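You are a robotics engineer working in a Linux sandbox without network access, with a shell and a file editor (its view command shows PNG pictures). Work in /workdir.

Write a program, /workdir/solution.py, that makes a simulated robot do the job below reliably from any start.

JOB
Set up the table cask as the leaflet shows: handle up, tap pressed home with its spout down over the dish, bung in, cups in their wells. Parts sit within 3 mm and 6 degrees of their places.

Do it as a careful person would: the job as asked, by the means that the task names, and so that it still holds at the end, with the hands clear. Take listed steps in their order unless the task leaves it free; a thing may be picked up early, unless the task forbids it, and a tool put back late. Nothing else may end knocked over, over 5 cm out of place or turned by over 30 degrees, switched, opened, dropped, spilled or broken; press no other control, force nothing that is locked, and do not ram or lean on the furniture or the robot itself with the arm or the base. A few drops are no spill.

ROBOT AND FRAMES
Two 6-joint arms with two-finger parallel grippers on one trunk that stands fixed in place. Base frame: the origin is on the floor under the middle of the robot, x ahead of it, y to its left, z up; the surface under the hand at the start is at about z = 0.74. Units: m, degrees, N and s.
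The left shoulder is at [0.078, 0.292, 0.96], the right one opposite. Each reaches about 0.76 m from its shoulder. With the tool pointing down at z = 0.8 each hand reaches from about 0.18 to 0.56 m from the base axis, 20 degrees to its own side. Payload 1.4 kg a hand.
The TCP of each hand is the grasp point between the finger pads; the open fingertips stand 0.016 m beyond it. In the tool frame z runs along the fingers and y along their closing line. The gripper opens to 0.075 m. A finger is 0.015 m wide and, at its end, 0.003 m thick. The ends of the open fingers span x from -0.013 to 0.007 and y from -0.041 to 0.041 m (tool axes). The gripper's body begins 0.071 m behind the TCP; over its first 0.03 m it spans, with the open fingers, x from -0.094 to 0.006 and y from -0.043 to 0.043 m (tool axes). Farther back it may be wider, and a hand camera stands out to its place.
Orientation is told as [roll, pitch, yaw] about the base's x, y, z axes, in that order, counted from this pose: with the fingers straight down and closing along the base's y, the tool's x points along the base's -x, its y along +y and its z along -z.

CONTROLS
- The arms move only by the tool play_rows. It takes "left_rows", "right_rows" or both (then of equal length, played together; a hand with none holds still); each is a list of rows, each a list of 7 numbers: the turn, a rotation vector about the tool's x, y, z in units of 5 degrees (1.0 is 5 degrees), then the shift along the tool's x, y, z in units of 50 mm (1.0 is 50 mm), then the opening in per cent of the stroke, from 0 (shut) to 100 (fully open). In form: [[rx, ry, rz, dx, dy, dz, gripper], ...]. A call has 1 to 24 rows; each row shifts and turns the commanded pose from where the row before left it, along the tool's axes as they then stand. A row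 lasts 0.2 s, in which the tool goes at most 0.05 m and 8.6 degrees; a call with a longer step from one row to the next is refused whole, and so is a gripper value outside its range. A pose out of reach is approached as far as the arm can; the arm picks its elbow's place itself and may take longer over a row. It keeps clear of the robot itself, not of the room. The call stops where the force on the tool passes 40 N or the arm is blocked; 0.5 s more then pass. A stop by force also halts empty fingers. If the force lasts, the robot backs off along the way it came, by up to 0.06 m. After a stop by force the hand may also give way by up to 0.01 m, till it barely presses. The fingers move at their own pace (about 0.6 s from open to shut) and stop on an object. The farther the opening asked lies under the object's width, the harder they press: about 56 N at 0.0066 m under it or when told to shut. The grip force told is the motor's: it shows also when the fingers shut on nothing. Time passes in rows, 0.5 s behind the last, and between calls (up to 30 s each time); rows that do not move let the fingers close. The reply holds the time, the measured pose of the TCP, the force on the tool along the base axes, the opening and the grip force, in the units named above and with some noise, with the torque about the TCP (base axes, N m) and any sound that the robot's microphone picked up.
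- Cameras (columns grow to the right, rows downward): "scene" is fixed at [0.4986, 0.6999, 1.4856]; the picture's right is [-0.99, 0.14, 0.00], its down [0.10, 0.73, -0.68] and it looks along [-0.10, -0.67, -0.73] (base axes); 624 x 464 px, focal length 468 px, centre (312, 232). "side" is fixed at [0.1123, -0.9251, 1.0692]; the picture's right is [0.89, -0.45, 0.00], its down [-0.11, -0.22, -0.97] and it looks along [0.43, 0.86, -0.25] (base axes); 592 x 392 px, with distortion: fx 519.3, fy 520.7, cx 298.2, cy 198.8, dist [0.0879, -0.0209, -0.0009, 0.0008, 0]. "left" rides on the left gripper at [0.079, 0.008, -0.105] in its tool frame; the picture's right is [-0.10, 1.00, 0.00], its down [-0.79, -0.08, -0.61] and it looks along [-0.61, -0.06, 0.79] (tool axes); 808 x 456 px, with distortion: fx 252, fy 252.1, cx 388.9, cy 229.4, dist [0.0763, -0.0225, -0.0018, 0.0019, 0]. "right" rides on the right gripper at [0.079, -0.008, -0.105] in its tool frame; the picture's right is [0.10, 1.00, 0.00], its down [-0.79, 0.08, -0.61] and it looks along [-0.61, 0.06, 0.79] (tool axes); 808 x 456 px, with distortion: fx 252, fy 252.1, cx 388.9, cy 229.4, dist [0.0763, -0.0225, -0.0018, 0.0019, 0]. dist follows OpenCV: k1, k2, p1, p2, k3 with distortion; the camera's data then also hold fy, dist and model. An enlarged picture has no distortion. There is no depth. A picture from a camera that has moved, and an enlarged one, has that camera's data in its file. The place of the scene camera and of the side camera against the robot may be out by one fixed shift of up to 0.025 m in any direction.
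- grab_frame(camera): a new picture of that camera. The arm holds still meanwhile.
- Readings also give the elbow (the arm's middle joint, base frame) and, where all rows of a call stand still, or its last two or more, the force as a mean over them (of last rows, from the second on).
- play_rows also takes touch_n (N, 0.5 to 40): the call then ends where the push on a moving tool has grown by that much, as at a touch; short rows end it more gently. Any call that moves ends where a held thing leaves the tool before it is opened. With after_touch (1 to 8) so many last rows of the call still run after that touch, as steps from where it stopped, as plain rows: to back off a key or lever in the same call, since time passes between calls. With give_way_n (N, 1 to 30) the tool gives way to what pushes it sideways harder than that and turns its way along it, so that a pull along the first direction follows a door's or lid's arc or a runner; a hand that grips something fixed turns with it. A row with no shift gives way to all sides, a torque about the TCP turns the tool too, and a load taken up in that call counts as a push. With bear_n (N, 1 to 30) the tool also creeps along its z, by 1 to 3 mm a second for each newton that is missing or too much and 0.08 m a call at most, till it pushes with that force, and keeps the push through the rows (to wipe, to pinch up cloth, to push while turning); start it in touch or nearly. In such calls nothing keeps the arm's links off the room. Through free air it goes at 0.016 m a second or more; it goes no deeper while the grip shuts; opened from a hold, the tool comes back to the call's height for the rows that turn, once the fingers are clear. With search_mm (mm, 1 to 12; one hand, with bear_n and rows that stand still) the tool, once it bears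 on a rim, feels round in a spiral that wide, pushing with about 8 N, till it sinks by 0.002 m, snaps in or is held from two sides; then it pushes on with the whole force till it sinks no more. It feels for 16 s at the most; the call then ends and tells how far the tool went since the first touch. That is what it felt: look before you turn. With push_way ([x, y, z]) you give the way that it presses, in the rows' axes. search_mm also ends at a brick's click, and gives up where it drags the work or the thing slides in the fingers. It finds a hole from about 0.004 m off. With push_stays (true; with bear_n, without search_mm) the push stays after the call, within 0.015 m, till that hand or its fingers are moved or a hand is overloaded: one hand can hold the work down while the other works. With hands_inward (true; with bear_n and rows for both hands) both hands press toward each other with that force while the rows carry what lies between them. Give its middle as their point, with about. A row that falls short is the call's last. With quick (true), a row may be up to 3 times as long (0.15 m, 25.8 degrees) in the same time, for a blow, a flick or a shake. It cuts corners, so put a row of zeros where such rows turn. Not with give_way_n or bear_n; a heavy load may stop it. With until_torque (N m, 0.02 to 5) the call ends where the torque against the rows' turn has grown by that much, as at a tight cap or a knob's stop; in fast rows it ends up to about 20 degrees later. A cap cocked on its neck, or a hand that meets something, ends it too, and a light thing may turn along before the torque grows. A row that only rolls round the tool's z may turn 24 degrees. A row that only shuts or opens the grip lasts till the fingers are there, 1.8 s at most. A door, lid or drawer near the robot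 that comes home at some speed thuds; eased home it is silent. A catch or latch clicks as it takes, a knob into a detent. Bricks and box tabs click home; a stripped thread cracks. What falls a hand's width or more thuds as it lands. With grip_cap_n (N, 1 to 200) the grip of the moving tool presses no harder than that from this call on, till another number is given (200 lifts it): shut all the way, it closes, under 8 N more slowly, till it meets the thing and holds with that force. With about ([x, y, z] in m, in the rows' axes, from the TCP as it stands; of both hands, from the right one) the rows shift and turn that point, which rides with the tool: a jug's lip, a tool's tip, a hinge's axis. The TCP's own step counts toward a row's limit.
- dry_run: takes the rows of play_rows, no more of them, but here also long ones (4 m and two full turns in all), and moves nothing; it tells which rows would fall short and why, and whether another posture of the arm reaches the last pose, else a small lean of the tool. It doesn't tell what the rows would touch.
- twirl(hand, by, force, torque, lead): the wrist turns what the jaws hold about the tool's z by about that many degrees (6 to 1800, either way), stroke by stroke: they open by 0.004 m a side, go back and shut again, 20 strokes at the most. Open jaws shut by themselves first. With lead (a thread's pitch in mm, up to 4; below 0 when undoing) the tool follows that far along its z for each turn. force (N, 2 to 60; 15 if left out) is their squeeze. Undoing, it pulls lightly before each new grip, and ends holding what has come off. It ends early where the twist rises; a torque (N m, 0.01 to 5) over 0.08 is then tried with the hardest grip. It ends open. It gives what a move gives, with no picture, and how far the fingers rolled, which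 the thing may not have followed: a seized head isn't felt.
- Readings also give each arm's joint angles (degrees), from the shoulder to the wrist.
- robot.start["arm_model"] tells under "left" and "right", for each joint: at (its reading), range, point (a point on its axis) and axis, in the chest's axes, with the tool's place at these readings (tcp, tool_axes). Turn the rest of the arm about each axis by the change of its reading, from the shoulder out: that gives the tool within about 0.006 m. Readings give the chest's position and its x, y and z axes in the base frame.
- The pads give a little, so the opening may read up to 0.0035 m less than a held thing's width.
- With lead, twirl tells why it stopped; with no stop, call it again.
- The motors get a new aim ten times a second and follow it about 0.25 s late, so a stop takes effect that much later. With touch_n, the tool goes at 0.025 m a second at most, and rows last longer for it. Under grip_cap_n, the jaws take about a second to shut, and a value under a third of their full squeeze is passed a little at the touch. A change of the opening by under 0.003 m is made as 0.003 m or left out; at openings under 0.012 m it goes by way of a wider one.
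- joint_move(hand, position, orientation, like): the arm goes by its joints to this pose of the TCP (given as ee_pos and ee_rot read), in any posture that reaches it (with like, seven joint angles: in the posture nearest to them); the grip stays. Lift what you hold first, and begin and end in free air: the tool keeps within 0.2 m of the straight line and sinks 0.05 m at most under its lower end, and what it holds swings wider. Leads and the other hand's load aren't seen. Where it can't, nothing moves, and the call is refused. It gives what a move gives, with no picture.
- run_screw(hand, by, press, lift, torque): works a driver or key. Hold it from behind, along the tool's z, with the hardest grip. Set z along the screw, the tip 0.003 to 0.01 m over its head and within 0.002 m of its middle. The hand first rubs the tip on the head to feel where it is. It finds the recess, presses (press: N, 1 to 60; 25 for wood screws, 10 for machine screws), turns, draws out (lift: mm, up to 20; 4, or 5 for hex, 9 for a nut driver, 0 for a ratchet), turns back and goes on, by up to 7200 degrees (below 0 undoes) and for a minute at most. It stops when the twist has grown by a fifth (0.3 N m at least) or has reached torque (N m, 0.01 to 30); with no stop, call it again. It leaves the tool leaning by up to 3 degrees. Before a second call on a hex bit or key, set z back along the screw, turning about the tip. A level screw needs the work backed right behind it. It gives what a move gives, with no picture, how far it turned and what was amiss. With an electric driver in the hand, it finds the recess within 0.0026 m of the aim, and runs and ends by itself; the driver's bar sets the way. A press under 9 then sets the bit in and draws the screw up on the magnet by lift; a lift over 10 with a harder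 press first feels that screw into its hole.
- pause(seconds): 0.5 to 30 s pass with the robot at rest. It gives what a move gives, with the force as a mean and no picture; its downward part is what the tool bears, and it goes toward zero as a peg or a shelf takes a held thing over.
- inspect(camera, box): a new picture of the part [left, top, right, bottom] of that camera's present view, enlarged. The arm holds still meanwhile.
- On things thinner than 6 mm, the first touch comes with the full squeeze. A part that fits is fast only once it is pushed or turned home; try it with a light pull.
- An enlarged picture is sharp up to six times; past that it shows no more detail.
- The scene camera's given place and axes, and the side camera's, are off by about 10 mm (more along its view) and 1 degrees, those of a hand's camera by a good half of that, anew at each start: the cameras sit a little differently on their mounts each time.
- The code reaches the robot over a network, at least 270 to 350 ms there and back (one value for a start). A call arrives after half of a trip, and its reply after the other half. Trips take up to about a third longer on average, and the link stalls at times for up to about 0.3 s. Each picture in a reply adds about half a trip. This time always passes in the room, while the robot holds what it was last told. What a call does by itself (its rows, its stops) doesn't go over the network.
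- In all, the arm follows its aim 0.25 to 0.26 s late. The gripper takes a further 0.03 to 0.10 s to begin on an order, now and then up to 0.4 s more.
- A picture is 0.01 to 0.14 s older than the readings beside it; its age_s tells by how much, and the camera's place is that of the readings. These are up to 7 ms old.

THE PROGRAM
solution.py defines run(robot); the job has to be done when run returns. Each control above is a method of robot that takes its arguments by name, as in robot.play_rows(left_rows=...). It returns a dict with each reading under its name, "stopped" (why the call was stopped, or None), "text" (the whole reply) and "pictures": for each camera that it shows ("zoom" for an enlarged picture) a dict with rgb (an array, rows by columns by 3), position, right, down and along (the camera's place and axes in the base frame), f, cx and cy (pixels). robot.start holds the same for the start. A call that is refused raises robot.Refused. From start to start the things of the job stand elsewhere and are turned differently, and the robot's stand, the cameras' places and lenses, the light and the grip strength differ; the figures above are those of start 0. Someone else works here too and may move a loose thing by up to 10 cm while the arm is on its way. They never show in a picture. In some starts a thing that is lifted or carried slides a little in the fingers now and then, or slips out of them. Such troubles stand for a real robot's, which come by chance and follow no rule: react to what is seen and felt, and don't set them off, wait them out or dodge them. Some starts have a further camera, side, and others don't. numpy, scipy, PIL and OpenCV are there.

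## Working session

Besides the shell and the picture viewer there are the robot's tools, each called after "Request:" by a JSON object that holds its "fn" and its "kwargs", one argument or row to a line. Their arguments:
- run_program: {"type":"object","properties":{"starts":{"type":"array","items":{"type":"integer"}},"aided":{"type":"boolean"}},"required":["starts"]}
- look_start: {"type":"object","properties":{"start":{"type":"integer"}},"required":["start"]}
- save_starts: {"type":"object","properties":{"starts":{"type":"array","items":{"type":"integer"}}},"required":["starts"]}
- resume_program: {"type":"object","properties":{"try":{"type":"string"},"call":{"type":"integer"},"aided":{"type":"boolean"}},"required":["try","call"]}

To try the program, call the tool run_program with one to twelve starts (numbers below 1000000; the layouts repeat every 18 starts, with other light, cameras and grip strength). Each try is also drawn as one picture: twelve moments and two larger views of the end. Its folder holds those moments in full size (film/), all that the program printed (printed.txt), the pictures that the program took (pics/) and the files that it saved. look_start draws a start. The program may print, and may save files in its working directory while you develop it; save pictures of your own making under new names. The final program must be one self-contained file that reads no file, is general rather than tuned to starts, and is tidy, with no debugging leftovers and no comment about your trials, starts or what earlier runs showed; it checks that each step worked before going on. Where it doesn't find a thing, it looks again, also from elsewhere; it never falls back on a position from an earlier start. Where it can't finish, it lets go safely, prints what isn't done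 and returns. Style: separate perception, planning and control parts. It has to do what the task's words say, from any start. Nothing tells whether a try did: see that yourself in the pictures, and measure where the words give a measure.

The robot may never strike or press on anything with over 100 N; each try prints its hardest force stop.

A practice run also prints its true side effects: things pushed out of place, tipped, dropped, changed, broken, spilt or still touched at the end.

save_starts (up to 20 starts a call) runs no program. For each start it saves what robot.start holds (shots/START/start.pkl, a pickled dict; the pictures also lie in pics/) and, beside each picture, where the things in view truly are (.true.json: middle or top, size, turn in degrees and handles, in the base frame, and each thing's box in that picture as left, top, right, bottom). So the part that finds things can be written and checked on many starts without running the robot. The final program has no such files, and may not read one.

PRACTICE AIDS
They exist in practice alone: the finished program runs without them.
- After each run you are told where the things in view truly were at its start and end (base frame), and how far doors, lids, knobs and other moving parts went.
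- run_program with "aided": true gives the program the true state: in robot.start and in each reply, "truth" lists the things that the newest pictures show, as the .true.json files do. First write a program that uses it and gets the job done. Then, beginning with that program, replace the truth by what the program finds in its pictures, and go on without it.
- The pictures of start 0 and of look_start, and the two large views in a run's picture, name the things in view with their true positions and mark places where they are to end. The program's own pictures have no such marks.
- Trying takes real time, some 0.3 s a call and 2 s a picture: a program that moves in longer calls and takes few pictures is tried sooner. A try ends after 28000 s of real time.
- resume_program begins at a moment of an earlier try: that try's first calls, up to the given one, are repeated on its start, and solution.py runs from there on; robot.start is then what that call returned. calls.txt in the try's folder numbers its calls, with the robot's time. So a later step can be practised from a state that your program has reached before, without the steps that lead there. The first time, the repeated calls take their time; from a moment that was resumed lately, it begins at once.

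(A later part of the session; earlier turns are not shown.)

```bash
cd /workdir && cat src/74_hands.py
```

```text
# ======================================================================================
# Control: taking, carrying, seating and leaving things
# ======================================================================================

GRIP_FORCES = {CUP: 30, DISH: 30}
TOW_GRIPS = {PLINTH: 200, RACK: 12}
TOW_LEAD = np.array([2.5, 2, 2, 4, 6, 6]) * DEG
STAND_OFF = 9 * MM


class Hands:
    def __init__(self, robot, world, eyes, planner):
        self.world, self.eyes, self.planner = world, eyes, planner
        self.arms = {limb: Arm(robot, world, limb) for limb in world.limbs}

    def travel(self, limb, q):
        """Goes through free air to the true joint angles q."""
        arm = self.arms[limb]
        load = [apply(inverse(limb.T) @ thing.T, thing.kind.points) for thing in self.world.riders(limb)]
        for _ in range(3):
            path = route(Space(self.world, limb), limb.q, q, limb.opening, np.concatenate(load) if load else None,
                         self.planner.rng, steady=limb.held is self.world.one(CASK))
            if path is None:
                raise Trouble('no way there')
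            arm.follow(path[1:])
            if abs(limb.q - q).max() > 3 * DEG:
                arm.rest(1.5)
            if abs(limb.q - q).max() < 3 * DEG:
                return
            arm.take_over()
        raise Trouble('the arm does not follow')

    def park(self, limb):
        q = self.planner.park(limb)
        if joint_distance(limb.q, q) > 30 * MM:
            self.travel(limb, q)

    def see(self, thing, **options):
        """Measures a thing. Raises Strayed if it, or a large one near it, is not at its place."""
        for other in self.eyes.look(thing, **options):
            if other in self.eyes.look(other):
                raise Strayed(other)

    def check_cradle(self):
        """Measures the cask and the saddles, which may have given way."""
        things = [self.world.one(CASK), *self.world.all(SADDLE)]
        for thing in things:
            thing.loosen(2, 4)
        for thing in things:
            self.see(thing)

    def grasp(self, thing, move, force=200):
        """Shuts the jaws on a thing."""
        limb = move.limb
        arm = self.arms[limb]

        def tool(back):
            return shift(move.take_way * back) @ thing.T @ move.grasp

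        arm.jaws(move.opening)
        self.travel(limb, arm.angles_for(tool(BACK_OFF)))
        if thing.base is None:
            thing.loosen(1, 3)
        self.see(thing)
        if not thing.limb and far_apart(move.start, thing.T, 20 * MM, 12 * DEG):
            raise Trouble(f'the {thing.kind.name} has moved')
        arm.exit = move.take_way
        arm.glide(tool(0.4 * BACK_OFF))
        self.see(thing, cameras=[self.world.hand_cameras[limb]])
        arm.glide(tool(0))
        arm.settle(tool(0), 2 * MM)
        arm.jaws(0, force)
        arm.rest()
        if not 0.7 * move.width - 6 * MM < limb.opening < move.width + 1.3 * MM or limb.opening < 0.8 * MM:
            raise Strayed(thing)

    def pick(self, thing, move):
        """Takes a thing from where it is, which may be the other hand."""
        limb, giver = move.limb, thing.limb
        arm = self.arms[limb]
        if not giver:
            self.park(self.world.other(limb))
        self.grasp(thing, move, GRIP_FORCES.get(thing.kind, 200))
        if giver:
            self.arms[giver].jaws(giver.opening + 2 * JAW_ROOM + 2 * MM)
        thing.set_on(limb)
        thing.loosen(1.5, 3)
        arm.gripped = limb.opening
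        arm.exit = giver.T[:3, 2] if giver else Z
        if tips_over(thing.kind, thing.T, move.grasp):
            arm.follow(arm.angles_for(thing.T @ TIPPING @ inverse(thing.place.value)), BRISK)
            arm.exit = None
        else:
            arm.withdraw(LIFT)
        if giver:
            self.park(giver)
        self.see(thing)

    def release(self, limb, way, base=None):
        """Opens the hand and draws it back; what it held now rests on base, or on the table."""
        arm, thing = self.arms[limb], limb.held
        if thing:
            thing.set_on(limb if base is None else base)
            thing.loosen(1, 2)
            thing.set_on(base)
        arm.exit = way
        arm.jaws(limb.opening + 2 * JAW_ROOM + 2 * MM)
        arm.withdraw(BACK_OFF)

    def check_grip(self, thing, move):
        self.see(thing, spot=move.goal[:3, 3])
        if far_apart(inverse(move.grasp), thing.place.value, 4 * MM, 7 * DEG):
            raise Trouble(f'the {thing.kind.name} has slid in the fingers')

    def put_down(self, thing, move, by_sight=True):
        """Leaves a held thing on the table, or holds it out for the other hand."""
        limb = thing.limb
        arm = self.arms[limb]
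        poses = [shift(Z * LIFT) @ move.goal]
        if tips_over(thing.kind, move.goal, move.grasp):
            poses = move.goal @ TIPPING[::-1]

        def tools(poses):
            return poses @ inverse(thing.place.value)

        self.park(self.world.other(limb))
        self.travel(limb, arm.angles_for(tools(move.goal if move.in_air else poses[0])))
        if move.in_air:
            return self.see(thing)
        if by_sight:
            self.check_grip(thing, move)
        arm.exit = Z
        arm.follow(arm.angles_for(tools(poses)), BRISK)
        arm.glide(tools(at(0, 0, -3) @ move.goal), GENTLE)
        arm.relax()
        self.release(limb, move.leave_way)
        if by_sight:
            self.see(thing)

    def tow(self, base, handle, move):
        """Slides a base over the table by the thing handle, which is the base itself or stands in it."""
        limb = move.limb
        arm = self.arms[limb]
        self.park(self.world.other(limb))
        self.grasp(handle, move, TOW_GRIPS[base.kind])
        goal = move.goal @ inverse(handle.T) @ base.T
        held = inverse(limb.T) @ base.T
        lead = np.zeros(6)
        for share in (0.5, 1, 1):
            q = arm.angles_for(part_way(base.T, goal, share) @ inverse(held))
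            with contextlib.suppress(Blocked):
                arm.follow([q + lead], GENTLE)
            lead = np.clip(lead + 0.8 * (q - limb.q), -TOW_LEAD, TOW_LEAD)
            arm.relax()
            T = limb.T @ held
            base.put(shift(*T[:2, 3], TABLE_Z) @ spin(Z, yaw_of(T)), (3, 3, 0.5), (0.5, 0.5, 3))
            self.see(base)
            held = inverse(limb.T) @ base.T
            if not far_apart(base.T, goal, 5 * MM, 2.5 * DEG):
                break
        self.release(limb, move.leave_way)
        base.loosen(1, 1)
        self.see(base)


class Seating:
    """Puts the thing that a hand holds into its seat."""

    def __init__(self, hands, thing, seat, move):
        self.hands, self.thing, self.seat, self.move = hands, thing, seat, move
        self.limb = thing.limb
        self.arm = hands.arms[self.limb]
        self.place = inverse(seat.base.T) @ shift(-seat.up * seat.loose) @ move.goal

    def tool(self, height):
        return shift(self.seat.up * height) @ self.seat.base.T @ self.place @ inverse(self.thing.place.value)

    @property
    def tip(self):
        return apply(self.thing.place.value, self.seat.tip)

    @property
    def height(self):
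        return self.seat.height(self.thing)

    def see(self):
        self.hands.see(self.thing, spot=apply(self.seat.T, self.seat.tip))

    def approach(self):
        self.hands.travel(self.limb, self.arm.angles_for(self.tool(LIFT)))
        self.hands.check_grip(self.thing, self.move)
        if far_apart(self.move.goal, self.seat.base.T @ self.place, 20 * MM, 8 * DEG):
            raise Trouble(f'the {self.seat.base.kind.name} has moved')
        self.arm.exit = self.seat.up

    def enter(self):
        """Lines the thing up before the mouth of its seat and leads it a little way in."""
        arm, seat = self.arm, self.seat
        arm.glide(self.tool(seat.depth + STAND_OFF))
        for _ in range(6):
            arm.line_up(self.tool(seat.depth), self.tip, -seat.up, STAND_OFF, seat.slack)
            self.hands.check_grip(self.thing, self.move)
            if arm.line_up(self.tool(seat.depth), self.tip, -seat.up, STAND_OFF, seat.slack, 0) < 1.3 * seat.slack:
                break
        arm.advance(self.tip, -seat.up, self.height - max(seat.depth - 4 * MM, 0))

    def look_after_push(self):
        self.thing.loosen(0.3, 1)
        self.seat.base.loosen(0.5, 0.4)
        self.see()

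    def push_home(self):
        """Presses ever harder while the thing goes in. Tells whether it got far enough."""
        seat, height = self.seat, np.inf
        self.arm.snapped = False
        for force in seat.forces:
            self.arm.press(self.tool(0), self.tip, -force * seat.up)
            self.arm.relax()
            self.look_after_push()
            before, height = height, self.height
            home = height < seat.loose / 2 + 0.6 * MM and not seat.tight
            stuck = height > seat.depth - 1.5 * MM or height > max(before - 0.4 * MM, seat.loose + 2.5 * MM)
            if home or stuck or self.arm.snapped:
                break
        return height < seat.loose + 1.8 * MM

    def check(self):
        if self.seat.kind in (CASK, TAP):
            self.hands.check_cradle()
        self.hands.see(self.thing)
        self.seat.lodge(self.thing)

    def run(self):
        self.hands.park(self.hands.world.other(self.limb))
        self.approach()
        for _ in range(4):
            self.enter()
            if self.push_home() or self.seat.tight and self.height < self.seat.depth - 4 * MM:
                self.hands.release(self.limb, self.move.leave_way, self.seat.base)
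                return self.check()
        raise Trouble(f'the {self.thing.kind.name} does not go in')


class Tapping(Seating):
    """Presses the tap home while the other hand holds the cask down in its saddles and against it."""

    RAMP = np.r_[np.arange(1, 7) / 6, np.ones(10), np.arange(5, -1, -1) / 6][:, None]
    SHAKES = np.pad(SHAKING[:10], ((6, 6), (0, 0)))

    def __init__(self, hands, thing, seat, move):
        super().__init__(hands, thing, seat, move)
        self.cask, self.cradle = seat.base, seat.needs[0]
        self.helper = hands.arms[hands.world.other(self.limb)]
        self.hold = hands.planner.hold(self.helper.limb, thing)

    def push_home(self):
        """Pushes ever harder till the tap snaps in. Each push ebbs within its call, as a lasting one is stopped."""
        arm, helper, seat = self.arm, self.helper, self.seat
        held_at = helper.limb.q
        counter = counter_force(self.cask.T, helper.limb.T)
        most = most_force(helper.limb, held_at, counter)
        arm.snapped = False
        for force in seat.forces:
            q = arm.angles_for(self.tool(max(self.height - 1 * MM, 0)), self.tip)
            try:
                arm.play(arm.aims(q, 0, -self.RAMP * force * seat.up, self.tip) + self.SHAKES, helper,
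                         helper.aims(held_at, 0, self.RAMP * min(force - 2.5, most) * counter - 3 * Z, PAD))
            except Blocked:
                most *= 0.9
            self.look_after_push()
            if arm.snapped or self.cradle.errors(self.cask)[0] > 22 * MM or force > 10 and self.height > 5 * MM:
                return arm.snapped
        return self.height < 0.6 * MM

    def run(self):
        hands = self.hands
        if self.hold is None:
            raise Stumped('no way to hold the cask')
        hands.park(self.limb)
        hands.grasp(self.cask, self.hold)
        self.cask.loosen(1, 1)
        hands.see(self.cask)
        self.approach()
        for _ in range(3):
            self.enter()
            if self.push_home():
                break
            if not self.cradle.holds(self.cask, 3):
                raise Trouble('the cask gives way')
        else:
            raise Trouble('the tap does not go in')
        hands.release(self.limb, self.move.leave_way, self.cask)
        self.helper.relax()
        hands.release(self.helper.limb, self.hold.leave_way)
        self.check()
```

```bash
cd /workdir && cat src/80_job.py src/63_seats.py
```

```text
# ======================================================================================
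# The job
# ======================================================================================

LOOKOUTS = [(0.5, 0.25), (0.5, -0.25), (0.62, 0.45), (0.62, -0.45), (0.3, 0.3), (0.3, -0.3), (0.68, 0.1),
            (0.68, -0.1), (0.35, 0.05), (0.45, 0.55), (0.45, -0.55)]
TRIES = 14


class Job:
    def __init__(self, robot):
        self.robot = robot
        self.world = World(robot.start)
        self.eyes = Eyes(robot, self.world)
        self.finder = Finder(self.world, self.eyes)
        self.planner = Planner(self.world)
        self.towing = Towing(self.world, self.planner)
        self.hands = Hands(robot, self.world, self.eyes, self.planner)
        self.seats = []
        self.homes = {}
        self.setbacks = 0

    def missing(self):
        return [thing for thing in self.world.things if not thing.known]

    def look_out(self, x, y):
        """Points the nearer free hand at a spot of the table. Gives its camera, or None."""
        point = np.array([x, y, TABLE_Z])
        for limb in sorted(self.world.limbs, key=lambda limb: norm(limb.root[:3, 3] - point)):
            q = None if limb.held else self.planner.viewpoint(limb, point)
            if q is not None:
                self.hands.arms[limb].jaws(STROKE)
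                self.hands.travel(limb, q)
                return self.world.hand_cameras[limb]
        return None

    def search(self, spots=()):
        """Looks for all that is missing: from where the cameras are, then from over spots of the table."""
        sought = self.missing()
        self.finder.hints = list(spots)
        self.finder.scan(self.world.cameras)
        lookouts = iter(LOOKOUTS)
        for count in range(len(LOOKOUTS)):
            if not self.missing():
                break
            spot = self.finder.hints.pop(0) if self.finder.hints and count % 3 != 2 else next(lookouts)
            camera = self.look_out(*spot)
            if camera:
                self.finder.scan([camera])
                self.hands.park(camera.limb)
            if count == 1 and self.missing():
                self.finder.scan(self.world.fixed_cameras)
        for base in map(self.world.one, (PLINTH, RACK)):
            if base.known:
                self.homes.setdefault(base, base.T)
        cask = self.world.one(CASK)
        if cask in sought and cask.known:
            self.look_out(*cask.middle[:2])
            self.eyes.find_handle(cask)

    def survey(self):
        for limb, arm in self.hands.arms.items():
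            self.eyes.find_mount(limb)
            arm.take_over()
        self.search()

    def find_in_seat(self, thing):
        """Tries whether a lost thing is in, or half in, the hole that it was last near."""
        racked = [Seat(SADDLE, self.world.one(RACK), place) for place in RACK_SEATS]
        seats = [seat for seat in self.seats + racked
                 if seat.kind is thing.kind and seat.depth and self.filler(seat) in (None, thing)]
        seat = min(seats, key=lambda seat: seat.errors(thing)[0], default=None)
        if seat is None or seat.errors(thing)[0] > 45 * MM:
            return False
        thing.mount(seat.base, seat.place, 1, 1)
        self.look_out(*thing.middle[:2])
        places = seat.place @ shift(np.outer([0, 0.5, 1], seat.depth * Z))
        if not self.eyes.try_places(thing, places, thing.own_cov(np.eye(4), 1.5, 5), 25 * MM):
            return False
        seat.lodge(thing)
        return True

    def find_again(self, thing):
        """Searches for a lost thing; one that is still in the jaws is first set down with care."""
        limb = thing.limb
        if limb and self.hands.arms[limb].holds():
            if self.eyes.find_in_hand(thing):
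                return
            move = self.planner.move_aside(thing)
            if move:
                self.hands.put_down(thing, move, by_sight=False)
        spot = thing.middle[:2]
        if isinstance(thing.base, Thing) and self.look_out(*spot) and thing not in self.eyes.look(thing):
            return
        if self.find_in_seat(thing):
            return
        thing.set_on(None)
        thing.tumbled = thing.kind.mass > 0
        for lost in [thing, *self.world.riders(thing)]:
            lost.known = False
        self.homes.pop(thing, None)
        self.search([spot])
        for seat in self.seats:
            if seat.holds(thing, 3):
                thing.set_on(seat.base)

    def recover(self, trouble):
        """Gets both hands into free air, and what is known back in step with the room."""
        strayed = [trouble.thing] if isinstance(trouble, Strayed) else []
        for limb, arm in self.hands.arms.items():
            if arm.exit is not None:
                arm.relax()
                if not limb.held:
                    arm.jaws(limb.opening + 2 * JAW_ROOM)
                arm.withdraw(LIFT)
            if limb.held and limb.held not in strayed:
                arm.rest(1)
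                if not arm.holds() or limb.held in self.eyes.look(limb.held):
                    strayed.append(limb.held)
        for thing in strayed:
            self.find_again(thing)

    def attempt(self, step, *arguments):
        """Runs a step and tells whether it went through; if not, makes ready for another try."""
        trouble = None
        for _ in range(4):
            try:
                self.recover(trouble) if trouble else step(*arguments)
                return trouble is None
            except (Trouble, self.robot.Refused) as error:
                trouble = error
                self.setbacks += 4 if isinstance(error, Stumped) else 1
        return False

    def filler(self, seat):
        return next((thing for thing in self.world.all(seat.kind) if seat.holds(thing)), None)

    def make_room(self, base):
        """Slides the plinth or the rack a little if its work is out of easy reach."""
        tasks = (self.towing.rack_tasks() if base.kind is RACK else
                 self.towing.plinth_tasks(self.seats, [seat for seat in self.seats if not self.filler(seat)]))
        tow = self.towing.plan(base, self.homes[base], tasks)
        if tow:
            self.empty_hands()
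            self.hands.tow(base, *tow)

    def empty_hands(self, but=None):
        for limb in self.world.limbs:
            if limb.held and limb.held is not but:
                move = self.planner.move_aside(limb.held)
                if move is None:
                    raise Stumped(f'no room for the {limb.held.kind.name}')
                self.hands.put_down(limb.held, move)

    def fetch(self, thing):
        """Moves a thing to a handier part of the table."""
        if not thing.limb:
            move = self.planner.move_aside(thing)
            if move is None:
                return
            self.hands.pick(thing, move)
        self.empty_hands()

    def clear_the_way(self):
        """Fetches what the assembled parts would put out of reach."""
        for _ in range(5):
            things = self.planner.shut_in(self.seats)
            if not things:
                break
            self.attempt(self.fetch, things[0]) or self.attempt(self.empty_hands)

    def choose(self, seat):
        """The thing for a seat: one in a hand or half in the seat, else the handiest spare one."""
        spare = [thing for thing in self.world.all(seat.kind)
                 if thing.known and not any(other.holds(thing, 4) for other in self.seats if other is not seat)]
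        return min(spare, default=None, key=lambda thing: (
            not thing.limb, not seat.holds(thing, 8),
            thing.T[0, 3] if seat.kind is SADDLE else norm(thing.middle - seat.T[:3, 3])))

    def bring(self, thing, seat):
        self.empty_hands(but=thing)
        move = None
        for _ in range(10):
            move = self.planner.next_move(thing, seat, move)
            if move is None:
                self.make_room(thing.base if thing.base is self.world.one(RACK) else self.world.one(PLINTH))
                raise Stumped(f'no way to bring the {thing.kind.name}')
            if thing.limb is not move.limb:
                self.hands.pick(thing, move)
            elif move.via:
                self.hands.put_down(thing, move)
            else:
                return (Tapping if seat.kind is TAP else Seating)(self.hands, thing, seat, move).run()

    def fill(self, seat):
        """One try at a seat. A saddle that has given way under the cask rights itself when that is lifted."""
        thing, cask = self.choose(seat), self.world.one(CASK)
        if thing is None:
            self.search()
            self.setbacks += 3 * (self.choose(seat) is None)
            raise Stumped(f'no {seat.kind.name} in sight')
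        if seat.holds(thing, 4) and self.look_out(*thing.middle[:2]):
            thing.loosen(1, 2)
            self.hands.see(thing)
            if seat.holds(thing):
                return
        cradle = next(other for other in self.seats if other.kind is CASK)
        if seat in cradle.needs and (cask.limb or cradle.holds(cask, 15)):
            return self.bring(cask, cradle) if seat.holds(thing, 2.5) else self.fetch(cask)
        self.bring(thing, seat)

    def review(self):
        """Measures every seated thing once more, with both hands looking down on the plinth."""
        x, y = self.world.one(PLINTH).middle[:2]
        for limb in self.world.limbs:
            self.hands.park(limb)
        self.look_out(x, y)
        for thing in self.world.riders(self.world.one(PLINTH)):
            self.hands.see(thing)

    def assemble(self):
        tries = dict.fromkeys(self.seats, 0)
        for _ in range(3):
            while True:
                seat = next((seat for seat in self.seats if not self.filler(seat) and tries[seat] < TRIES
                             and all(map(self.filler, seat.needs))), None)
                if seat is None:
                    break
                self.setbacks = 0
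                self.attempt(self.fill, seat)
                tries[seat] += max(self.setbacks, 1)
            self.attempt(self.empty_hands)
            if self.attempt(self.review) and all(self.filler(seat) or tries[seat] >= TRIES for seat in self.seats):
                break

    def run(self):
        self.attempt(self.survey) or self.attempt(self.search)
        plinth, rack = self.world.one(PLINTH), self.world.one(RACK)
        if not plinth.known:
            return print('Not done: the plinth is nowhere to be seen.')
        self.seats = leaflet_steps(self.world)
        for base in (plinth, rack):
            if base.known:
                self.attempt(self.make_room, base) or self.attempt(self.make_room, base)
        self.finish()

    def finish(self):
        self.clear_the_way()
        self.assemble()
        for limb in self.world.limbs:
            self.attempt(self.hands.park, limb)
        undone = [seat.kind.name for seat in self.seats if not self.filler(seat)]
        print('Not in place: ' + ', '.join(undone) if undone else 'The cask is set up.')


def run(robot):
    Job(robot).run()


class Seat:
    """The place on the thing base where the leaflet wants a thing of some kind.

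    The thing's point tip goes in first, and for the length depth. It has to meet its place within
    slack, and takes up to force to go home. The hand may let go of it when it is loose above its place.
    """

    FITS = {  # tip, depth, slack, loose (millimetres), forces
        SADDLE: (-10, 9, 0.6, 2, (5, 10, 16)),
        DISH: (0, 11, 0.8, 3, (2, 4)),
        CASK: (70, 0, 0.9, 0, (3,)),
        TAP: (-11, 10, 0.5, 0, (4, 8, 12, *range(16, 45, 3))),
        BUNG: (0, 10, 0.6, 0, (5, 10)),
        CUP: (0, 11, 0.9, 3, (2, 4)),
    }
    SHIFT, TURN = 2.2 * MM, 4.5 * DEG

    def __init__(self, kind, base, place, needs=()):
        self.kind, self.base, self.place, self.needs = kind, base, place, needs
        *lengths, self.forces = self.FITS[kind]
        tip, self.depth, self.slack, self.loose = np.array(lengths) * MM
        self.tip = tip * Z
        self.tight = kind in (TAP, BUNG)

    @property
    def T(self):
        return self.base.T @ self.place

    @property
    def up(self):
        """The way out of the seat."""
        return self.base.T[:3, 2] if self.kind is CASK else self.T[:3, 2]

    def height(self, thing):
        return (apply(thing.T, self.tip) - apply(self.T, self.tip)) @ self.up

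    def errors(self, thing):
        """How far a thing is shifted and turned from this place; a shift that the seat rules out counts less."""
        T = inverse(self.T) @ thing.T
        off = apply(T, self.kind.middle) - self.kind.middle
        if self.depth:
            off *= 0.4, 1 if self.kind is SADDLE else 0.4, 1 if off[2] > 0 else 0.4
        turned = angle_between(T[:3, 2], Z) if self.kind.round else norm(pose_twist(T @ self.kind.same)[:, 3:]).min()
        return norm(off), turned

    def holds(self, thing, leeway=1):
        shifted, turned = self.errors(thing)
        return (thing.known and thing.kind is self.kind and not thing.limb
                and shifted < leeway * self.SHIFT and turned < leeway * self.TURN)

    def lodge(self, thing):
        """Ties a thing to this seat's hole if it was measured well within it."""
        if self.depth and self.holds(thing, 0.75):
            thing.lodge(self.place)


def leaflet_steps(world):
    """The seats in the leaflet's order; among seats of a kind, those farthest from the robot first."""
    plinth, cask = world.one(PLINTH), world.one(CASK)

    def on_plinth(kind, places):
        return sorted((Seat(kind, plinth, place) for place in places), key=lambda seat: -seat.T[0, 3])

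    saddles, dish = on_plinth(SADDLE, SADDLE_SEATS), Seat(DISH, plinth, DISH_SEAT)
    cradle = Seat(CASK, plinth, CASK_SEAT, saddles)
    return (saddles + [dish, cradle, Seat(TAP, cask, TAP_SEAT, [cradle]), Seat(BUNG, cask, BUNG_SEAT, [cradle])]
            + on_plinth(CUP, CUP_SEATS))
```

```bash
cd /workdir && cat src/62_grasps.py src/60_space.py
```

```text
# ======================================================================================
# Planning: grasps, and the moves that bring a thing to its seat
# ======================================================================================

JAW_ROOM = 8 * MM
BACK_OFF = 50 * MM
LIFT = 36 * MM


class Grasps:
    """Ways to hold a thing: poses of the tool in the thing's frame, widths of the jaws, costs,
    and the torques that they bear well."""

    def __init__(self, tools, widths, costs, holds):
        self.tools, self.widths = np.asarray(tools), np.asarray(widths)
        self.costs, self.holds = (np.broadcast_to(a, self.widths.shape) for a in (costs, holds))
        self.openings = np.minimum(self.widths + 2 * JAW_ROOM, STROKE)

    def __add__(self, other):
        return Grasps(*(np.concatenate([a, b]) for a, b in zip(self.arrays(), other.arrays())))

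    def __getitem__(self, index):
        return Grasps(*(a[index] for a in self.arrays()))

    def arrays(self):
        return self.tools, self.widths, self.costs, self.holds


def pinches(kind, point, across, widths, depth, best, cost, hold=0.2):
    """Grasps that close along across on a point, which lies depth beyond the TCP.

    All lengths are in millimetres. best is the direction that the fingers should rather point in.
    A grasp costs more if a small miss would bring the fingers onto another part of the thing.
    """
    tilts = np.arange(-180, 180, 9) * DEG
    pad = at(min(0, 0.45 * depth - 5), 0, depth)
    flips = spin(Z, np.array([0] if kind.round else [0, np.pi]))
    square = frame(best - across * (across @ best), across, np.array(point) * MM)
    tools = (square @ spin(Y, tilts)[:, None] @ flips @ inverse(pad)).reshape(-1, 4, 4)
    gap = body_gap(kind.solids, np.eye(4))
    found = np.full(len(tools), np.nan)
    for width in np.arange(widths[-1], widths[0] - 0.1, -1) * MM:
        found[hand_gap(gap, tools, width) > -0.6 * MM] = width
    costs = cost + 0.5 * np.repeat(tilts, len(flips)) ** 2
    grasps = Grasps(tools, found, costs, hold)[np.isfinite(found)]
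    snags = -np.min([hand_gap(gap, grasps.tools @ at(*miss), grasps.widths)
                     for miss in ((2.5, 0, 0), (-2.5, 0, 0), (0, 0, 2))], 0)
    grasps.costs = grasps.costs + np.maximum(snags / MM - 0.9, 0)
    return grasps[hand_gap(gap, grasps.tools, grasps.openings) > 1.6 * MM]


def about_z(degrees):
    return turn(Z * degrees * DEG) @ X


@functools.cache
def cask_holds():
    """Grasps by which a hand holds the seated cask against the tap."""
    rows = [((0, y, 32), turn(Y * a * DEG) @ X, [24], 11, -Y, (y - 56) / 5)
            for y in (57, 59, 61) for a in range(0, 180, 15)]
    rows += [((0, 82, z), about_z(a), [15.6], 4, turn(Z * a * DEG) @ -Y, 5 + abs(a) / 30 + (z - 78) / 10)
             for z in (78, 86) for a in (-45, -30, -15, 0, 15, 30, 45)]
    return functools.reduce(Grasps.__add__, (pinches(CASK, *row) for row in rows))


@functools.cache
def rolled_cask_grasps():
    """Grasps from beside the handle, for a cask that has rolled over."""
    rows = [((0, 82, 84), about_z(a), [15.6], 9, turn(Z * a * DEG) @ -Y, abs(a) / 25)
            for a in (*range(-120, -44, 15), *range(45, 121, 15))]
    return functools.reduce(Grasps.__add__, (pinches(CASK, *row) for row in rows))


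@functools.cache
def tow_grasps(kind):
    """Grasps by which a hand slides the plinth, or the rack by one of its saddles."""
    if kind is SADDLE:
        rows = [((x, 0, z), turn(X * a * DEG) @ Y, [12, 22], 7, -Z, abs(a) / 3 + x / 50)
                for x, z in ((0, 36), (26, 44)) for a in range(-20, 21, 5)]
        return functools.reduce(Grasps.__add__, (pinches(SADDLE, *row) for row in rows))
    walls = [((np.sign(x) * 123, y), X, 1) for x, y in CUP_WELLS] + [((0, -103.7), Y, 0)]
    tools = [at(*point, PLINTH_TOP - 7.5) @ frame(-Z, side * across) @ spin(Y, tilt * DEG) @ at(-1, 0, -15)
             for point, across, _ in walls for side in (1, -1) for tilt in (-20, -10, 0, 10, 20)]
    return Grasps(tools, np.full(len(tools), 13.5 * MM), np.repeat([wall[2] for wall in walls], 10), 1)


def off_the_key(grasps):
    """The tap's grasps, those on its barrel dearer where a miss would shut the jaws on the key's ends."""
    key = body_gap(TAP.solids[-1:], np.eye(4))
    room = np.min([hand_gap(key, grasps.tools @ at(x, 0, 1), grasps.widths) for x in np.linspace(-3, 3, 5)], 0)
    on_barrel = abs(grasps.widths - 18 * MM) < 1 * MM
    return Grasps(grasps.tools, grasps.widths, grasps.costs + on_barrel * np.maximum(2 - 0.7 * room / MM, 0),
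                  grasps.holds)


@functools.cache
def grasps_of(kind):
    rows = {
        SADDLE: [((x, 0, z), Y, [12], depth, -Z, cost) for x, z, depth, cost in (
            (0, 33, 4, 0), (26, 41, 4, 0.3), (41, 58, 4, 0.8), (45, 65, 9, 1.5))]
        + [((0, 0, 17), Z, [54], 10, Y, 3)],
        CASK: [((0, 82, z), about_z(a), [15.6], 4, turn(Z * a * DEG) @ -(Y + Z), abs(a) / 40 + (z - 80) / 40)
               for z in (82, 92, 102) for a in (-30, -15, 0, 15, 30)]
        + [((0, -20, z), about_z(a), [24], 11, -Z, (z - 146) / 3 + 3 * about_z(a)[0] ** 2, 0.05)
           for z in (146, 147.5, 149) for a in range(0, 180, 15)],
        TAP: [((0, 0, z), about_z(a), [18], depth, -Z, depth / 8)
              for z in (10, 13) for depth in (7, 9.5) for a in (30, 45, 60, 80, 100, 120, 135, 150)]
        + [((0, y, 34), about_z(a), [18], depth, -Z, abs(a) / 30 - y / 8)
           for y, depth in ((0, 6), (0, 9), (-3, 8)) for a in (-30, -15, 0, 15, 30)]
        + [((x, 19, 28), Z, [4.3], 11, -Y, 0.5) for x in (-8, 0, 8)]
        + [((0, 0, 37), about_z(a), [18], 11, -Z, 3) for a in (80, 100)]
        + [((0, -0.6, 28), about_z(a), [47, 49], 11, -Z, 3) for a in (80, 90, 100)]
        + [((0, 0, 14.5), Z, [51], 9, -Y, 1.5)],
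        DISH: [((0, 0, 18), X, [48], 10, -Z, 0), ((0, 0, 11), X, [48], 7, -Z, 0.5)],
        CUP: [((0, 0, z), X, [40, 45], depth, -Z, cost) for z, depth, cost in ((40, 3, 0), (42, 8, 0.3), (43, 11, 1.5))],
        BUNG: [((0, 0, z), X, [22], depth, -Z, cost) for z, depth, cost in ((23, 9, 0), (24.5, 11, 1))]
        + [((0, 0, 5), X, [12.5], 11, Z, 1)],
    }[kind]
    grasps = functools.reduce(Grasps.__add__, (pinches(kind, *row) for row in rows))
    return off_the_key(grasps) if kind is TAP else grasps


def clear_of(grasps, thing, riders):
    """The grasps of a thing that keep off what it bears."""
    for rider in riders:
        gap = body_gap(rider.kind.solids, inverse(thing.T) @ rider.T)
        grasps = grasps[hand_gap(gap, grasps.tools, grasps.openings) > 3 * MM]
    return grasps


def askew(space, thing, grasps, rng, count=20000):
    """The grasps, turned a little, that best fit into an arm's space; each round varies the best of the last.

    The thing turns to suit as the jaws shut.
    """
    kind, grasps = thing.kind, grasps[rng.integers(len(grasps.costs), size=count)]
    square = thing.T @ kind.same[rng.integers(len(kind.same), size=count)] @ grasps.tools @ shift(PAD)
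    changes = rng.uniform(-1, 1, (count, 4)) * rng.uniform(0.2, 1, (count, 4))
    for jolt in (0.4, 0.25, 0.12, 0):
        leans = turn(changes[:, :3] * 28 * DEG)
        tools = shift(abs(changes[:, 3:]) * 1.5 * MM * Z) @ square @ pose(leans) @ shift(-PAD)
        off = np.arccos(leans[:, 1, 1]) / (24 * DEG)
        turned = Grasps(inverse(thing.T) @ tools, grasps.widths + 5 * MM * off, grasps.costs + 1 + 8 * off, grasps.holds)
        q = space.limb.solve(tools)
        margins = space.limb.margin(q)
        k = np.flatnonzero((margins > -4 * DEG) & (tools[:, 2, 2] < -0.2))
        gaps = np.minimum(space.clearance(q[k], turned.openings[k]),
                          hand_gap(body_gap(kind.solids, thing.T), tools[k], turned.openings[k]))
        lack = np.maximum(2 - gaps / MM, 0) + 2 * np.maximum(0.5 - margins[k] / DEG, 0)
        k = k[np.argsort(turned.costs[k] + effort(q[k], np.maximum(margins[k], 0), gaps) + 3 * lack)]
        k = k[distinct(tools[k], np.eye(3) * 0.1, (0.5 + 3 * jolt) * 10 * MM, 40)]
        if not jolt or not len(k):
            return turned[k]
        k = np.repeat(k, 50)
        grasps, square, changes = grasps[k], square[k], changes[k]
        jolts = jolt * rng.normal(size=changes.shape) * (np.arange(len(k)) % 50 > 0)[:, None]
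        changes = np.clip(changes + jolts, -1, 1)


def effort(q, margins, gaps):
    """The cost of working at joint angles so near to their limits and to other things."""
    return (10 / (1 + margins / (2 * DEG)) + 0.4 * np.sum(q[:, 3:] ** 2 * [0.3, 1, 0.3], 1)
            + 8 * MM / np.maximum(gaps, 1.2 * MM))


def tips_over(kind, T, grasp):
    """Whether this is the upright cask held by its handle, which would swing in the jaws if lifted."""
    return (kind is CASK and T[2, 2] > 0.9) & (grasp[..., 1, 3] > 45 * MM)


def dangles(kind, T, grasp):
    """Whether this is the cask held by its tap boss, which bears it only while it hangs upright."""
    return (kind is CASK and T[2, 2] < 0.9) & (grasp[..., 1, 3] < 10 * MM)


def tipping_poses():
    """Poses, from its upright one, of the cask that is tipped over on the table and then lifted."""
    turns = at(0, 0, 70) @ spin(X, np.linspace(9, 72, 8) * DEG) @ at(0, 0, -70)
    poses = shift(np.outer(2 * MM - apply(turns, CASK.points)[..., 2].min(1), Z)) @ turns
    return np.r_[poses, [shift(Z * LIFT) @ poses[-1]]]


TIPPING = tipping_poses()


def rate(space, tools, openings, costs, least=1.2 * MM, own_gap=None):
    """The costs, raised to those of having the tool at these poses with more than the least gaps."""
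    costs, openings, least = (np.array(np.broadcast_to(a, len(tools)), float) for a in (costs, openings, least))
    k = np.flatnonzero(np.isfinite(costs))
    q = space.limb.solve(tools[k])
    margins = space.limb.margin(q)
    costs[k[margins <= 0]] = np.inf
    k, q, margins = k[margins > 0], q[margins > 0], margins[margins > 0]
    if len(k):
        gaps = space.clearance(q, openings[k])
        if own_gap:
            gaps = np.minimum(gaps, hand_gap(own_gap, tools[k], openings[k]))
        costs[k] = np.maximum(costs[k], np.where(gaps > least[k], effort(q, margins, gaps), np.inf))
    return costs


class Stations:
    """For each grasp, the best way for one arm to take or leave a thing at the pose T.

    The thing comes and goes along up. The open hand comes and goes along ways. costs are infinite
    where there is no way. held is the grasp that the arm has already, which may come closer to things.
    """

    def __init__(self, space, kind, T, grasps, up=Z, held=None, lift=LIFT):
        def each(values):
            return np.tile(values, len(kind.same))

        count = len(grasps.costs)
        tools = ((T @ kind.same)[:, None] @ grasps.tools).reshape(-1, 4, 4)
        openings, widths = each(grasps.openings), each(grasps.widths)
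        least = each(np.where(np.arange(count) == held, -0.5 * MM, 1.2 * MM))
        costs = rate(space, tools, openings, each(np.where(dangles(kind, T, grasps.tools), np.inf, 0)), least)
        for share in (1, 0.5):
            costs = rate(space, shift(up * lift * share) @ tools, widths, costs, least)
        levers = norm((apply(T, kind.middle) - tools[:, :3, 3])[:, :2])
        tipped = each(tips_over(kind, T, grasps.tools))
        if tipped.any():
            if space.solid_gap(T @ TIPPING[2::2], kind.points).min() < 6 * MM:
                costs[tipped] = np.inf
            for tilted in T @ TIPPING[2::2]:
                costs[tipped] = rate(space, tilted @ grasps.tools[tipped], widths[tipped], costs[tipped], least[tipped])
            levers[tipped] = 0
        ways = np.zeros((len(tools), 3))
        best = np.full(len(tools), np.inf)
        for rise in (0, 1, 9):
            way = unit(rise * Z - tools[:, :3, 2])
            tried = np.where(costs + 0.1 * rise ** 0.5 < best - 0.2, costs + 0.1 * rise ** 0.5, np.inf)
            for share in (1, 0.5, 0.25):
                tried = rate(space, shift(way * BACK_OFF * share) @ tools, openings, tried, least,
                             body_gap(kind.solids, T))
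            ways[tried < best], best = way[tried < best], np.minimum(tried, best)
        best += (levers * kind.mass * norm(GRAVITY) / each(grasps.holds)) ** 2
        pick = best.reshape(-1, count).argmin(0) * count + np.arange(count)
        self.tools, self.ways, self.costs = tools[pick], ways[pick], best[pick]


# ======================================================================================
# Planning: free space and routes through it
# ======================================================================================

FAR = 35 * MM
ARM_ROOM = 4 * MM
TRAVEL_ROOM = 30 * MM
TABLE_GRAZE = 2 * MM
BATCH = 600


def solid_gap(solids, poses, points, radii=0):
    """Least distance, up to FAR, of some solids from points or balls given in each of the poses."""
    gaps = np.full(len(poses), FAR)
    radii = np.broadcast_to(radii, len(points))
    middle = points.mean(0)
    centres = poses[:, :3, :3] @ middle + poses[:, :3, 3]
    reach = (norm(points - middle) + radii).max() + FAR
    for solid in solids:
        within = np.flatnonzero(solid.box_distance(centres) < reach)
        for first in range(0, len(within), BATCH):
            near = within[first:first + BATCH]
            moved = apply(poses[near].astype(np.float32), points.astype(np.float32))
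            distance = solid.box_distance(moved) - radii
            close = distance < np.minimum(gaps[near], FAR)[:, None]
            distance[close] = solid.distance(moved[close]) - np.broadcast_to(radii, close.shape)[close]
            gaps[near] = np.minimum(gaps[near], distance.min(1))
    return gaps


def hand_gap(gap, tools, openings):
    """Least distance of the fingers and the hand's body from what the function gap measures."""
    jaw = np.multiply.outer(openings, Y / 2)
    body = ARM_BALLS[6]
    return np.min([gap(tools, body[:, :3], body[:, 3] + ARM_ROOM)]
                  + [gap(tools @ shift(side * jaw), points) for side, points in FINGER_POINTS.items()], 0)


def body_gap(solids, T):
    """The function that measures distances from some solids at the pose T."""
    return lambda poses, *balls: solid_gap(solids, inverse(T) @ poses, *balls)


@functools.cache
def finger_solids(*openings):
    """Solids that cover the fingers at all of these openings, given in millimetres."""
    return [Solid([np.split(finger_mesh(opening * MM, part).triangles, 2)[side] for opening in openings])
            for part in (FINGER[1:4], FINGER[3:]) for side in (0, 1)]


class Space:
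    """What one arm may run into: the table, the things, the trunk, itself and the other arm.

    other_q and jaws, if given, stand for the other arm's joint angles and for its openings.
    """

    def __init__(self, world, limb, without=(), other_q=None, jaws=None):
        self.limb = limb
        other = world.other(limb)
        frames = other.frames(other_q)
        jaws = np.round(np.array(jaws or [other.opening]) / MM)
        self.gaps = [body_gap(finger_solids(*jaws), frames[6]), body_gap(TRUNK.solids, np.eye(4))]
        self.gaps += [body_gap(thing.kind.solids, thing.T) for thing in world.known()
                      if not any(map(thing.goes_with, (limb, *without)))]
        self.other = ball_centres(frames)

    def solid_gap(self, poses, points, radii=0):
        return np.min([gap(poses, points, radii) for gap in self.gaps], 0)

    def gap(self, poses, points, radii=0):
        heights = poses[:, 2, :3] @ points.T + poses[:, 2, 3:] - radii
        gaps = np.minimum(heights.min(1) - TABLE_Z + TABLE_GRAZE, self.solid_gap(poses, points, radii))
        reach = (norm(points) + radii).max() + BALL_RADII + FAR
        near = norm(poses[:, None, :3, 3] - self.other) < reach
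        for j in np.flatnonzero(near.any(0)):
            k = near[:, j]
            centres = np.einsum('nij,ni->nj', poses[k, :3, :3], self.other[j] - poses[k, :3, 3])
            apart = cdist(centres, points) - radii - BALL_RADII[j] - ARM_ROOM
            gaps[k] = np.minimum(gaps[k], apart.min(1))
        return gaps

    def clearance(self, q, openings, load=None):
        """Least distance of the arm from anything, for a stack of joint angles.

        load are the points, in the tool's frame, of what the hand carries.
        """
        if len(q) > BATCH:
            halves = zip(np.array_split(q, 2), np.array_split(np.broadcast_to(openings, len(q)), 2))
            return np.concatenate([self.clearance(*half, load) for half in halves])
        frames = self.limb.frames(q)
        gaps = [hand_gap(self.gap, frames[:, 6], openings)]
        for link in (2, 3, 4):
            balls = ARM_BALLS[link]
            gaps.append(self.gap(frames[:, link], balls[:, :3], balls[:, 3] + ARM_ROOM))
        centres = ball_centres(frames)
        hand, upper = BALL_LINKS == 6, BALL_LINKS < 3
        apart = norm(centres[:, hand, None] - centres[:, None, upper])
        gaps.append(4 * (apart - BALL_RADII[hand, None] - BALL_RADII[upper]).min((1, 2)))
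        if load is not None:
            gaps.append(self.gap(frames[:, 6], load))
        return np.min(gaps, 0)


JOINT_REACH = np.array([0.5, 0.5, 0.4, 0.25, 0.2, 0.14])


def joint_distance(a, b):
    """About how far the hand's farthest point goes between two sets of joint angles."""
    return norm((a - b) * JOINT_REACH)


def route(space, start, goal, opening, load, rng, steady=False):
    """Joint angles that lead from start to goal well clear of everything, or None.

    With steady, the hand keeps its load from tilting more than the ends of the way call for.
    """
    ends = np.array([start, goal])
    end_gaps = space.clearance(ends, opening, load)
    ups = unit(np.linspace(*space.limb.frames(ends)[:, 6, 2, :3], 9))

    def free(q):
        near_ends = (end_gaps - 2 * MM + 0.12 * joint_distance(q[:, None], ends)).min(1)
        tilts = angle_between(space.limb.frames(q)[:, None, 6, 2, :3], ups).min(1)
        return (space.clearance(q, opening, load) > np.minimum(near_ends, room)) & (steady * tilts < sway * DEG)

    def open_between(a, b):
        return free(np.linspace(a, b, 3 + int(joint_distance(a, b) / (14 * MM)))[1:-1]).all()

    for count, noise, room, sway in ((60, 0.5, TRAVEL_ROOM, 9), (150, 1, 20 * MM, 11), (400, 1.5, 12 * MM, 16),
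                                     (400, 1.5, 12 * MM, 30), (400, 2, 9 * MM, 60)):
        share = np.clip(rng.uniform(-0.5, 1.5, (count, 1)), 0, 1)
        size = rng.uniform(0.1, 1, (count, 1))
        q = start + share * (goal - start) + size * noise * rng.normal(size=(count, 6)) * 15 * DEG
        tools = space.limb.frames(q)[:, 6]
        inward = unit(space.limb.root[:3, 3] - tools[:, :3, 3]) * [1, 1, 0]
        tools[:, :3, 3] += size * (0.2 * Z + inward * rng.uniform(0, 0.15, (count, 1)))
        if steady:
            R = tools[:, :3, :3]
            R[:] = swing(np.einsum('nij,nj->ni', R, ups[0] + share * (ups[-1] - ups[0])), Z) @ R
        q = space.limb.solve(tools)
        q = q[space.limb.margin(q) > 0]
        nodes = np.r_[ends, q[free(q)]]
        lengths = joint_distance(nodes[:, None], nodes) + 0.03
        lengths *= 1 + noise * lengths
        checked = set()
        while len(checked) < 2 * count:
            before = dijkstra(lengths, indices=1, return_predecessors=True)[1]
            if before[0] < 0:
                break
            chain = [0]
            while chain[-1] != 1:
                chain.append(before[chain[-1]])
            for a, b in zip(chain, chain[1:]):
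                if (a, b) not in checked:
                    checked.add((a, b))
                    if not open_between(nodes[a], nodes[b]):
                        lengths[a, b] = lengths[b, a] = np.inf
                        break
            else:
                return nodes[chain]
    return None
```

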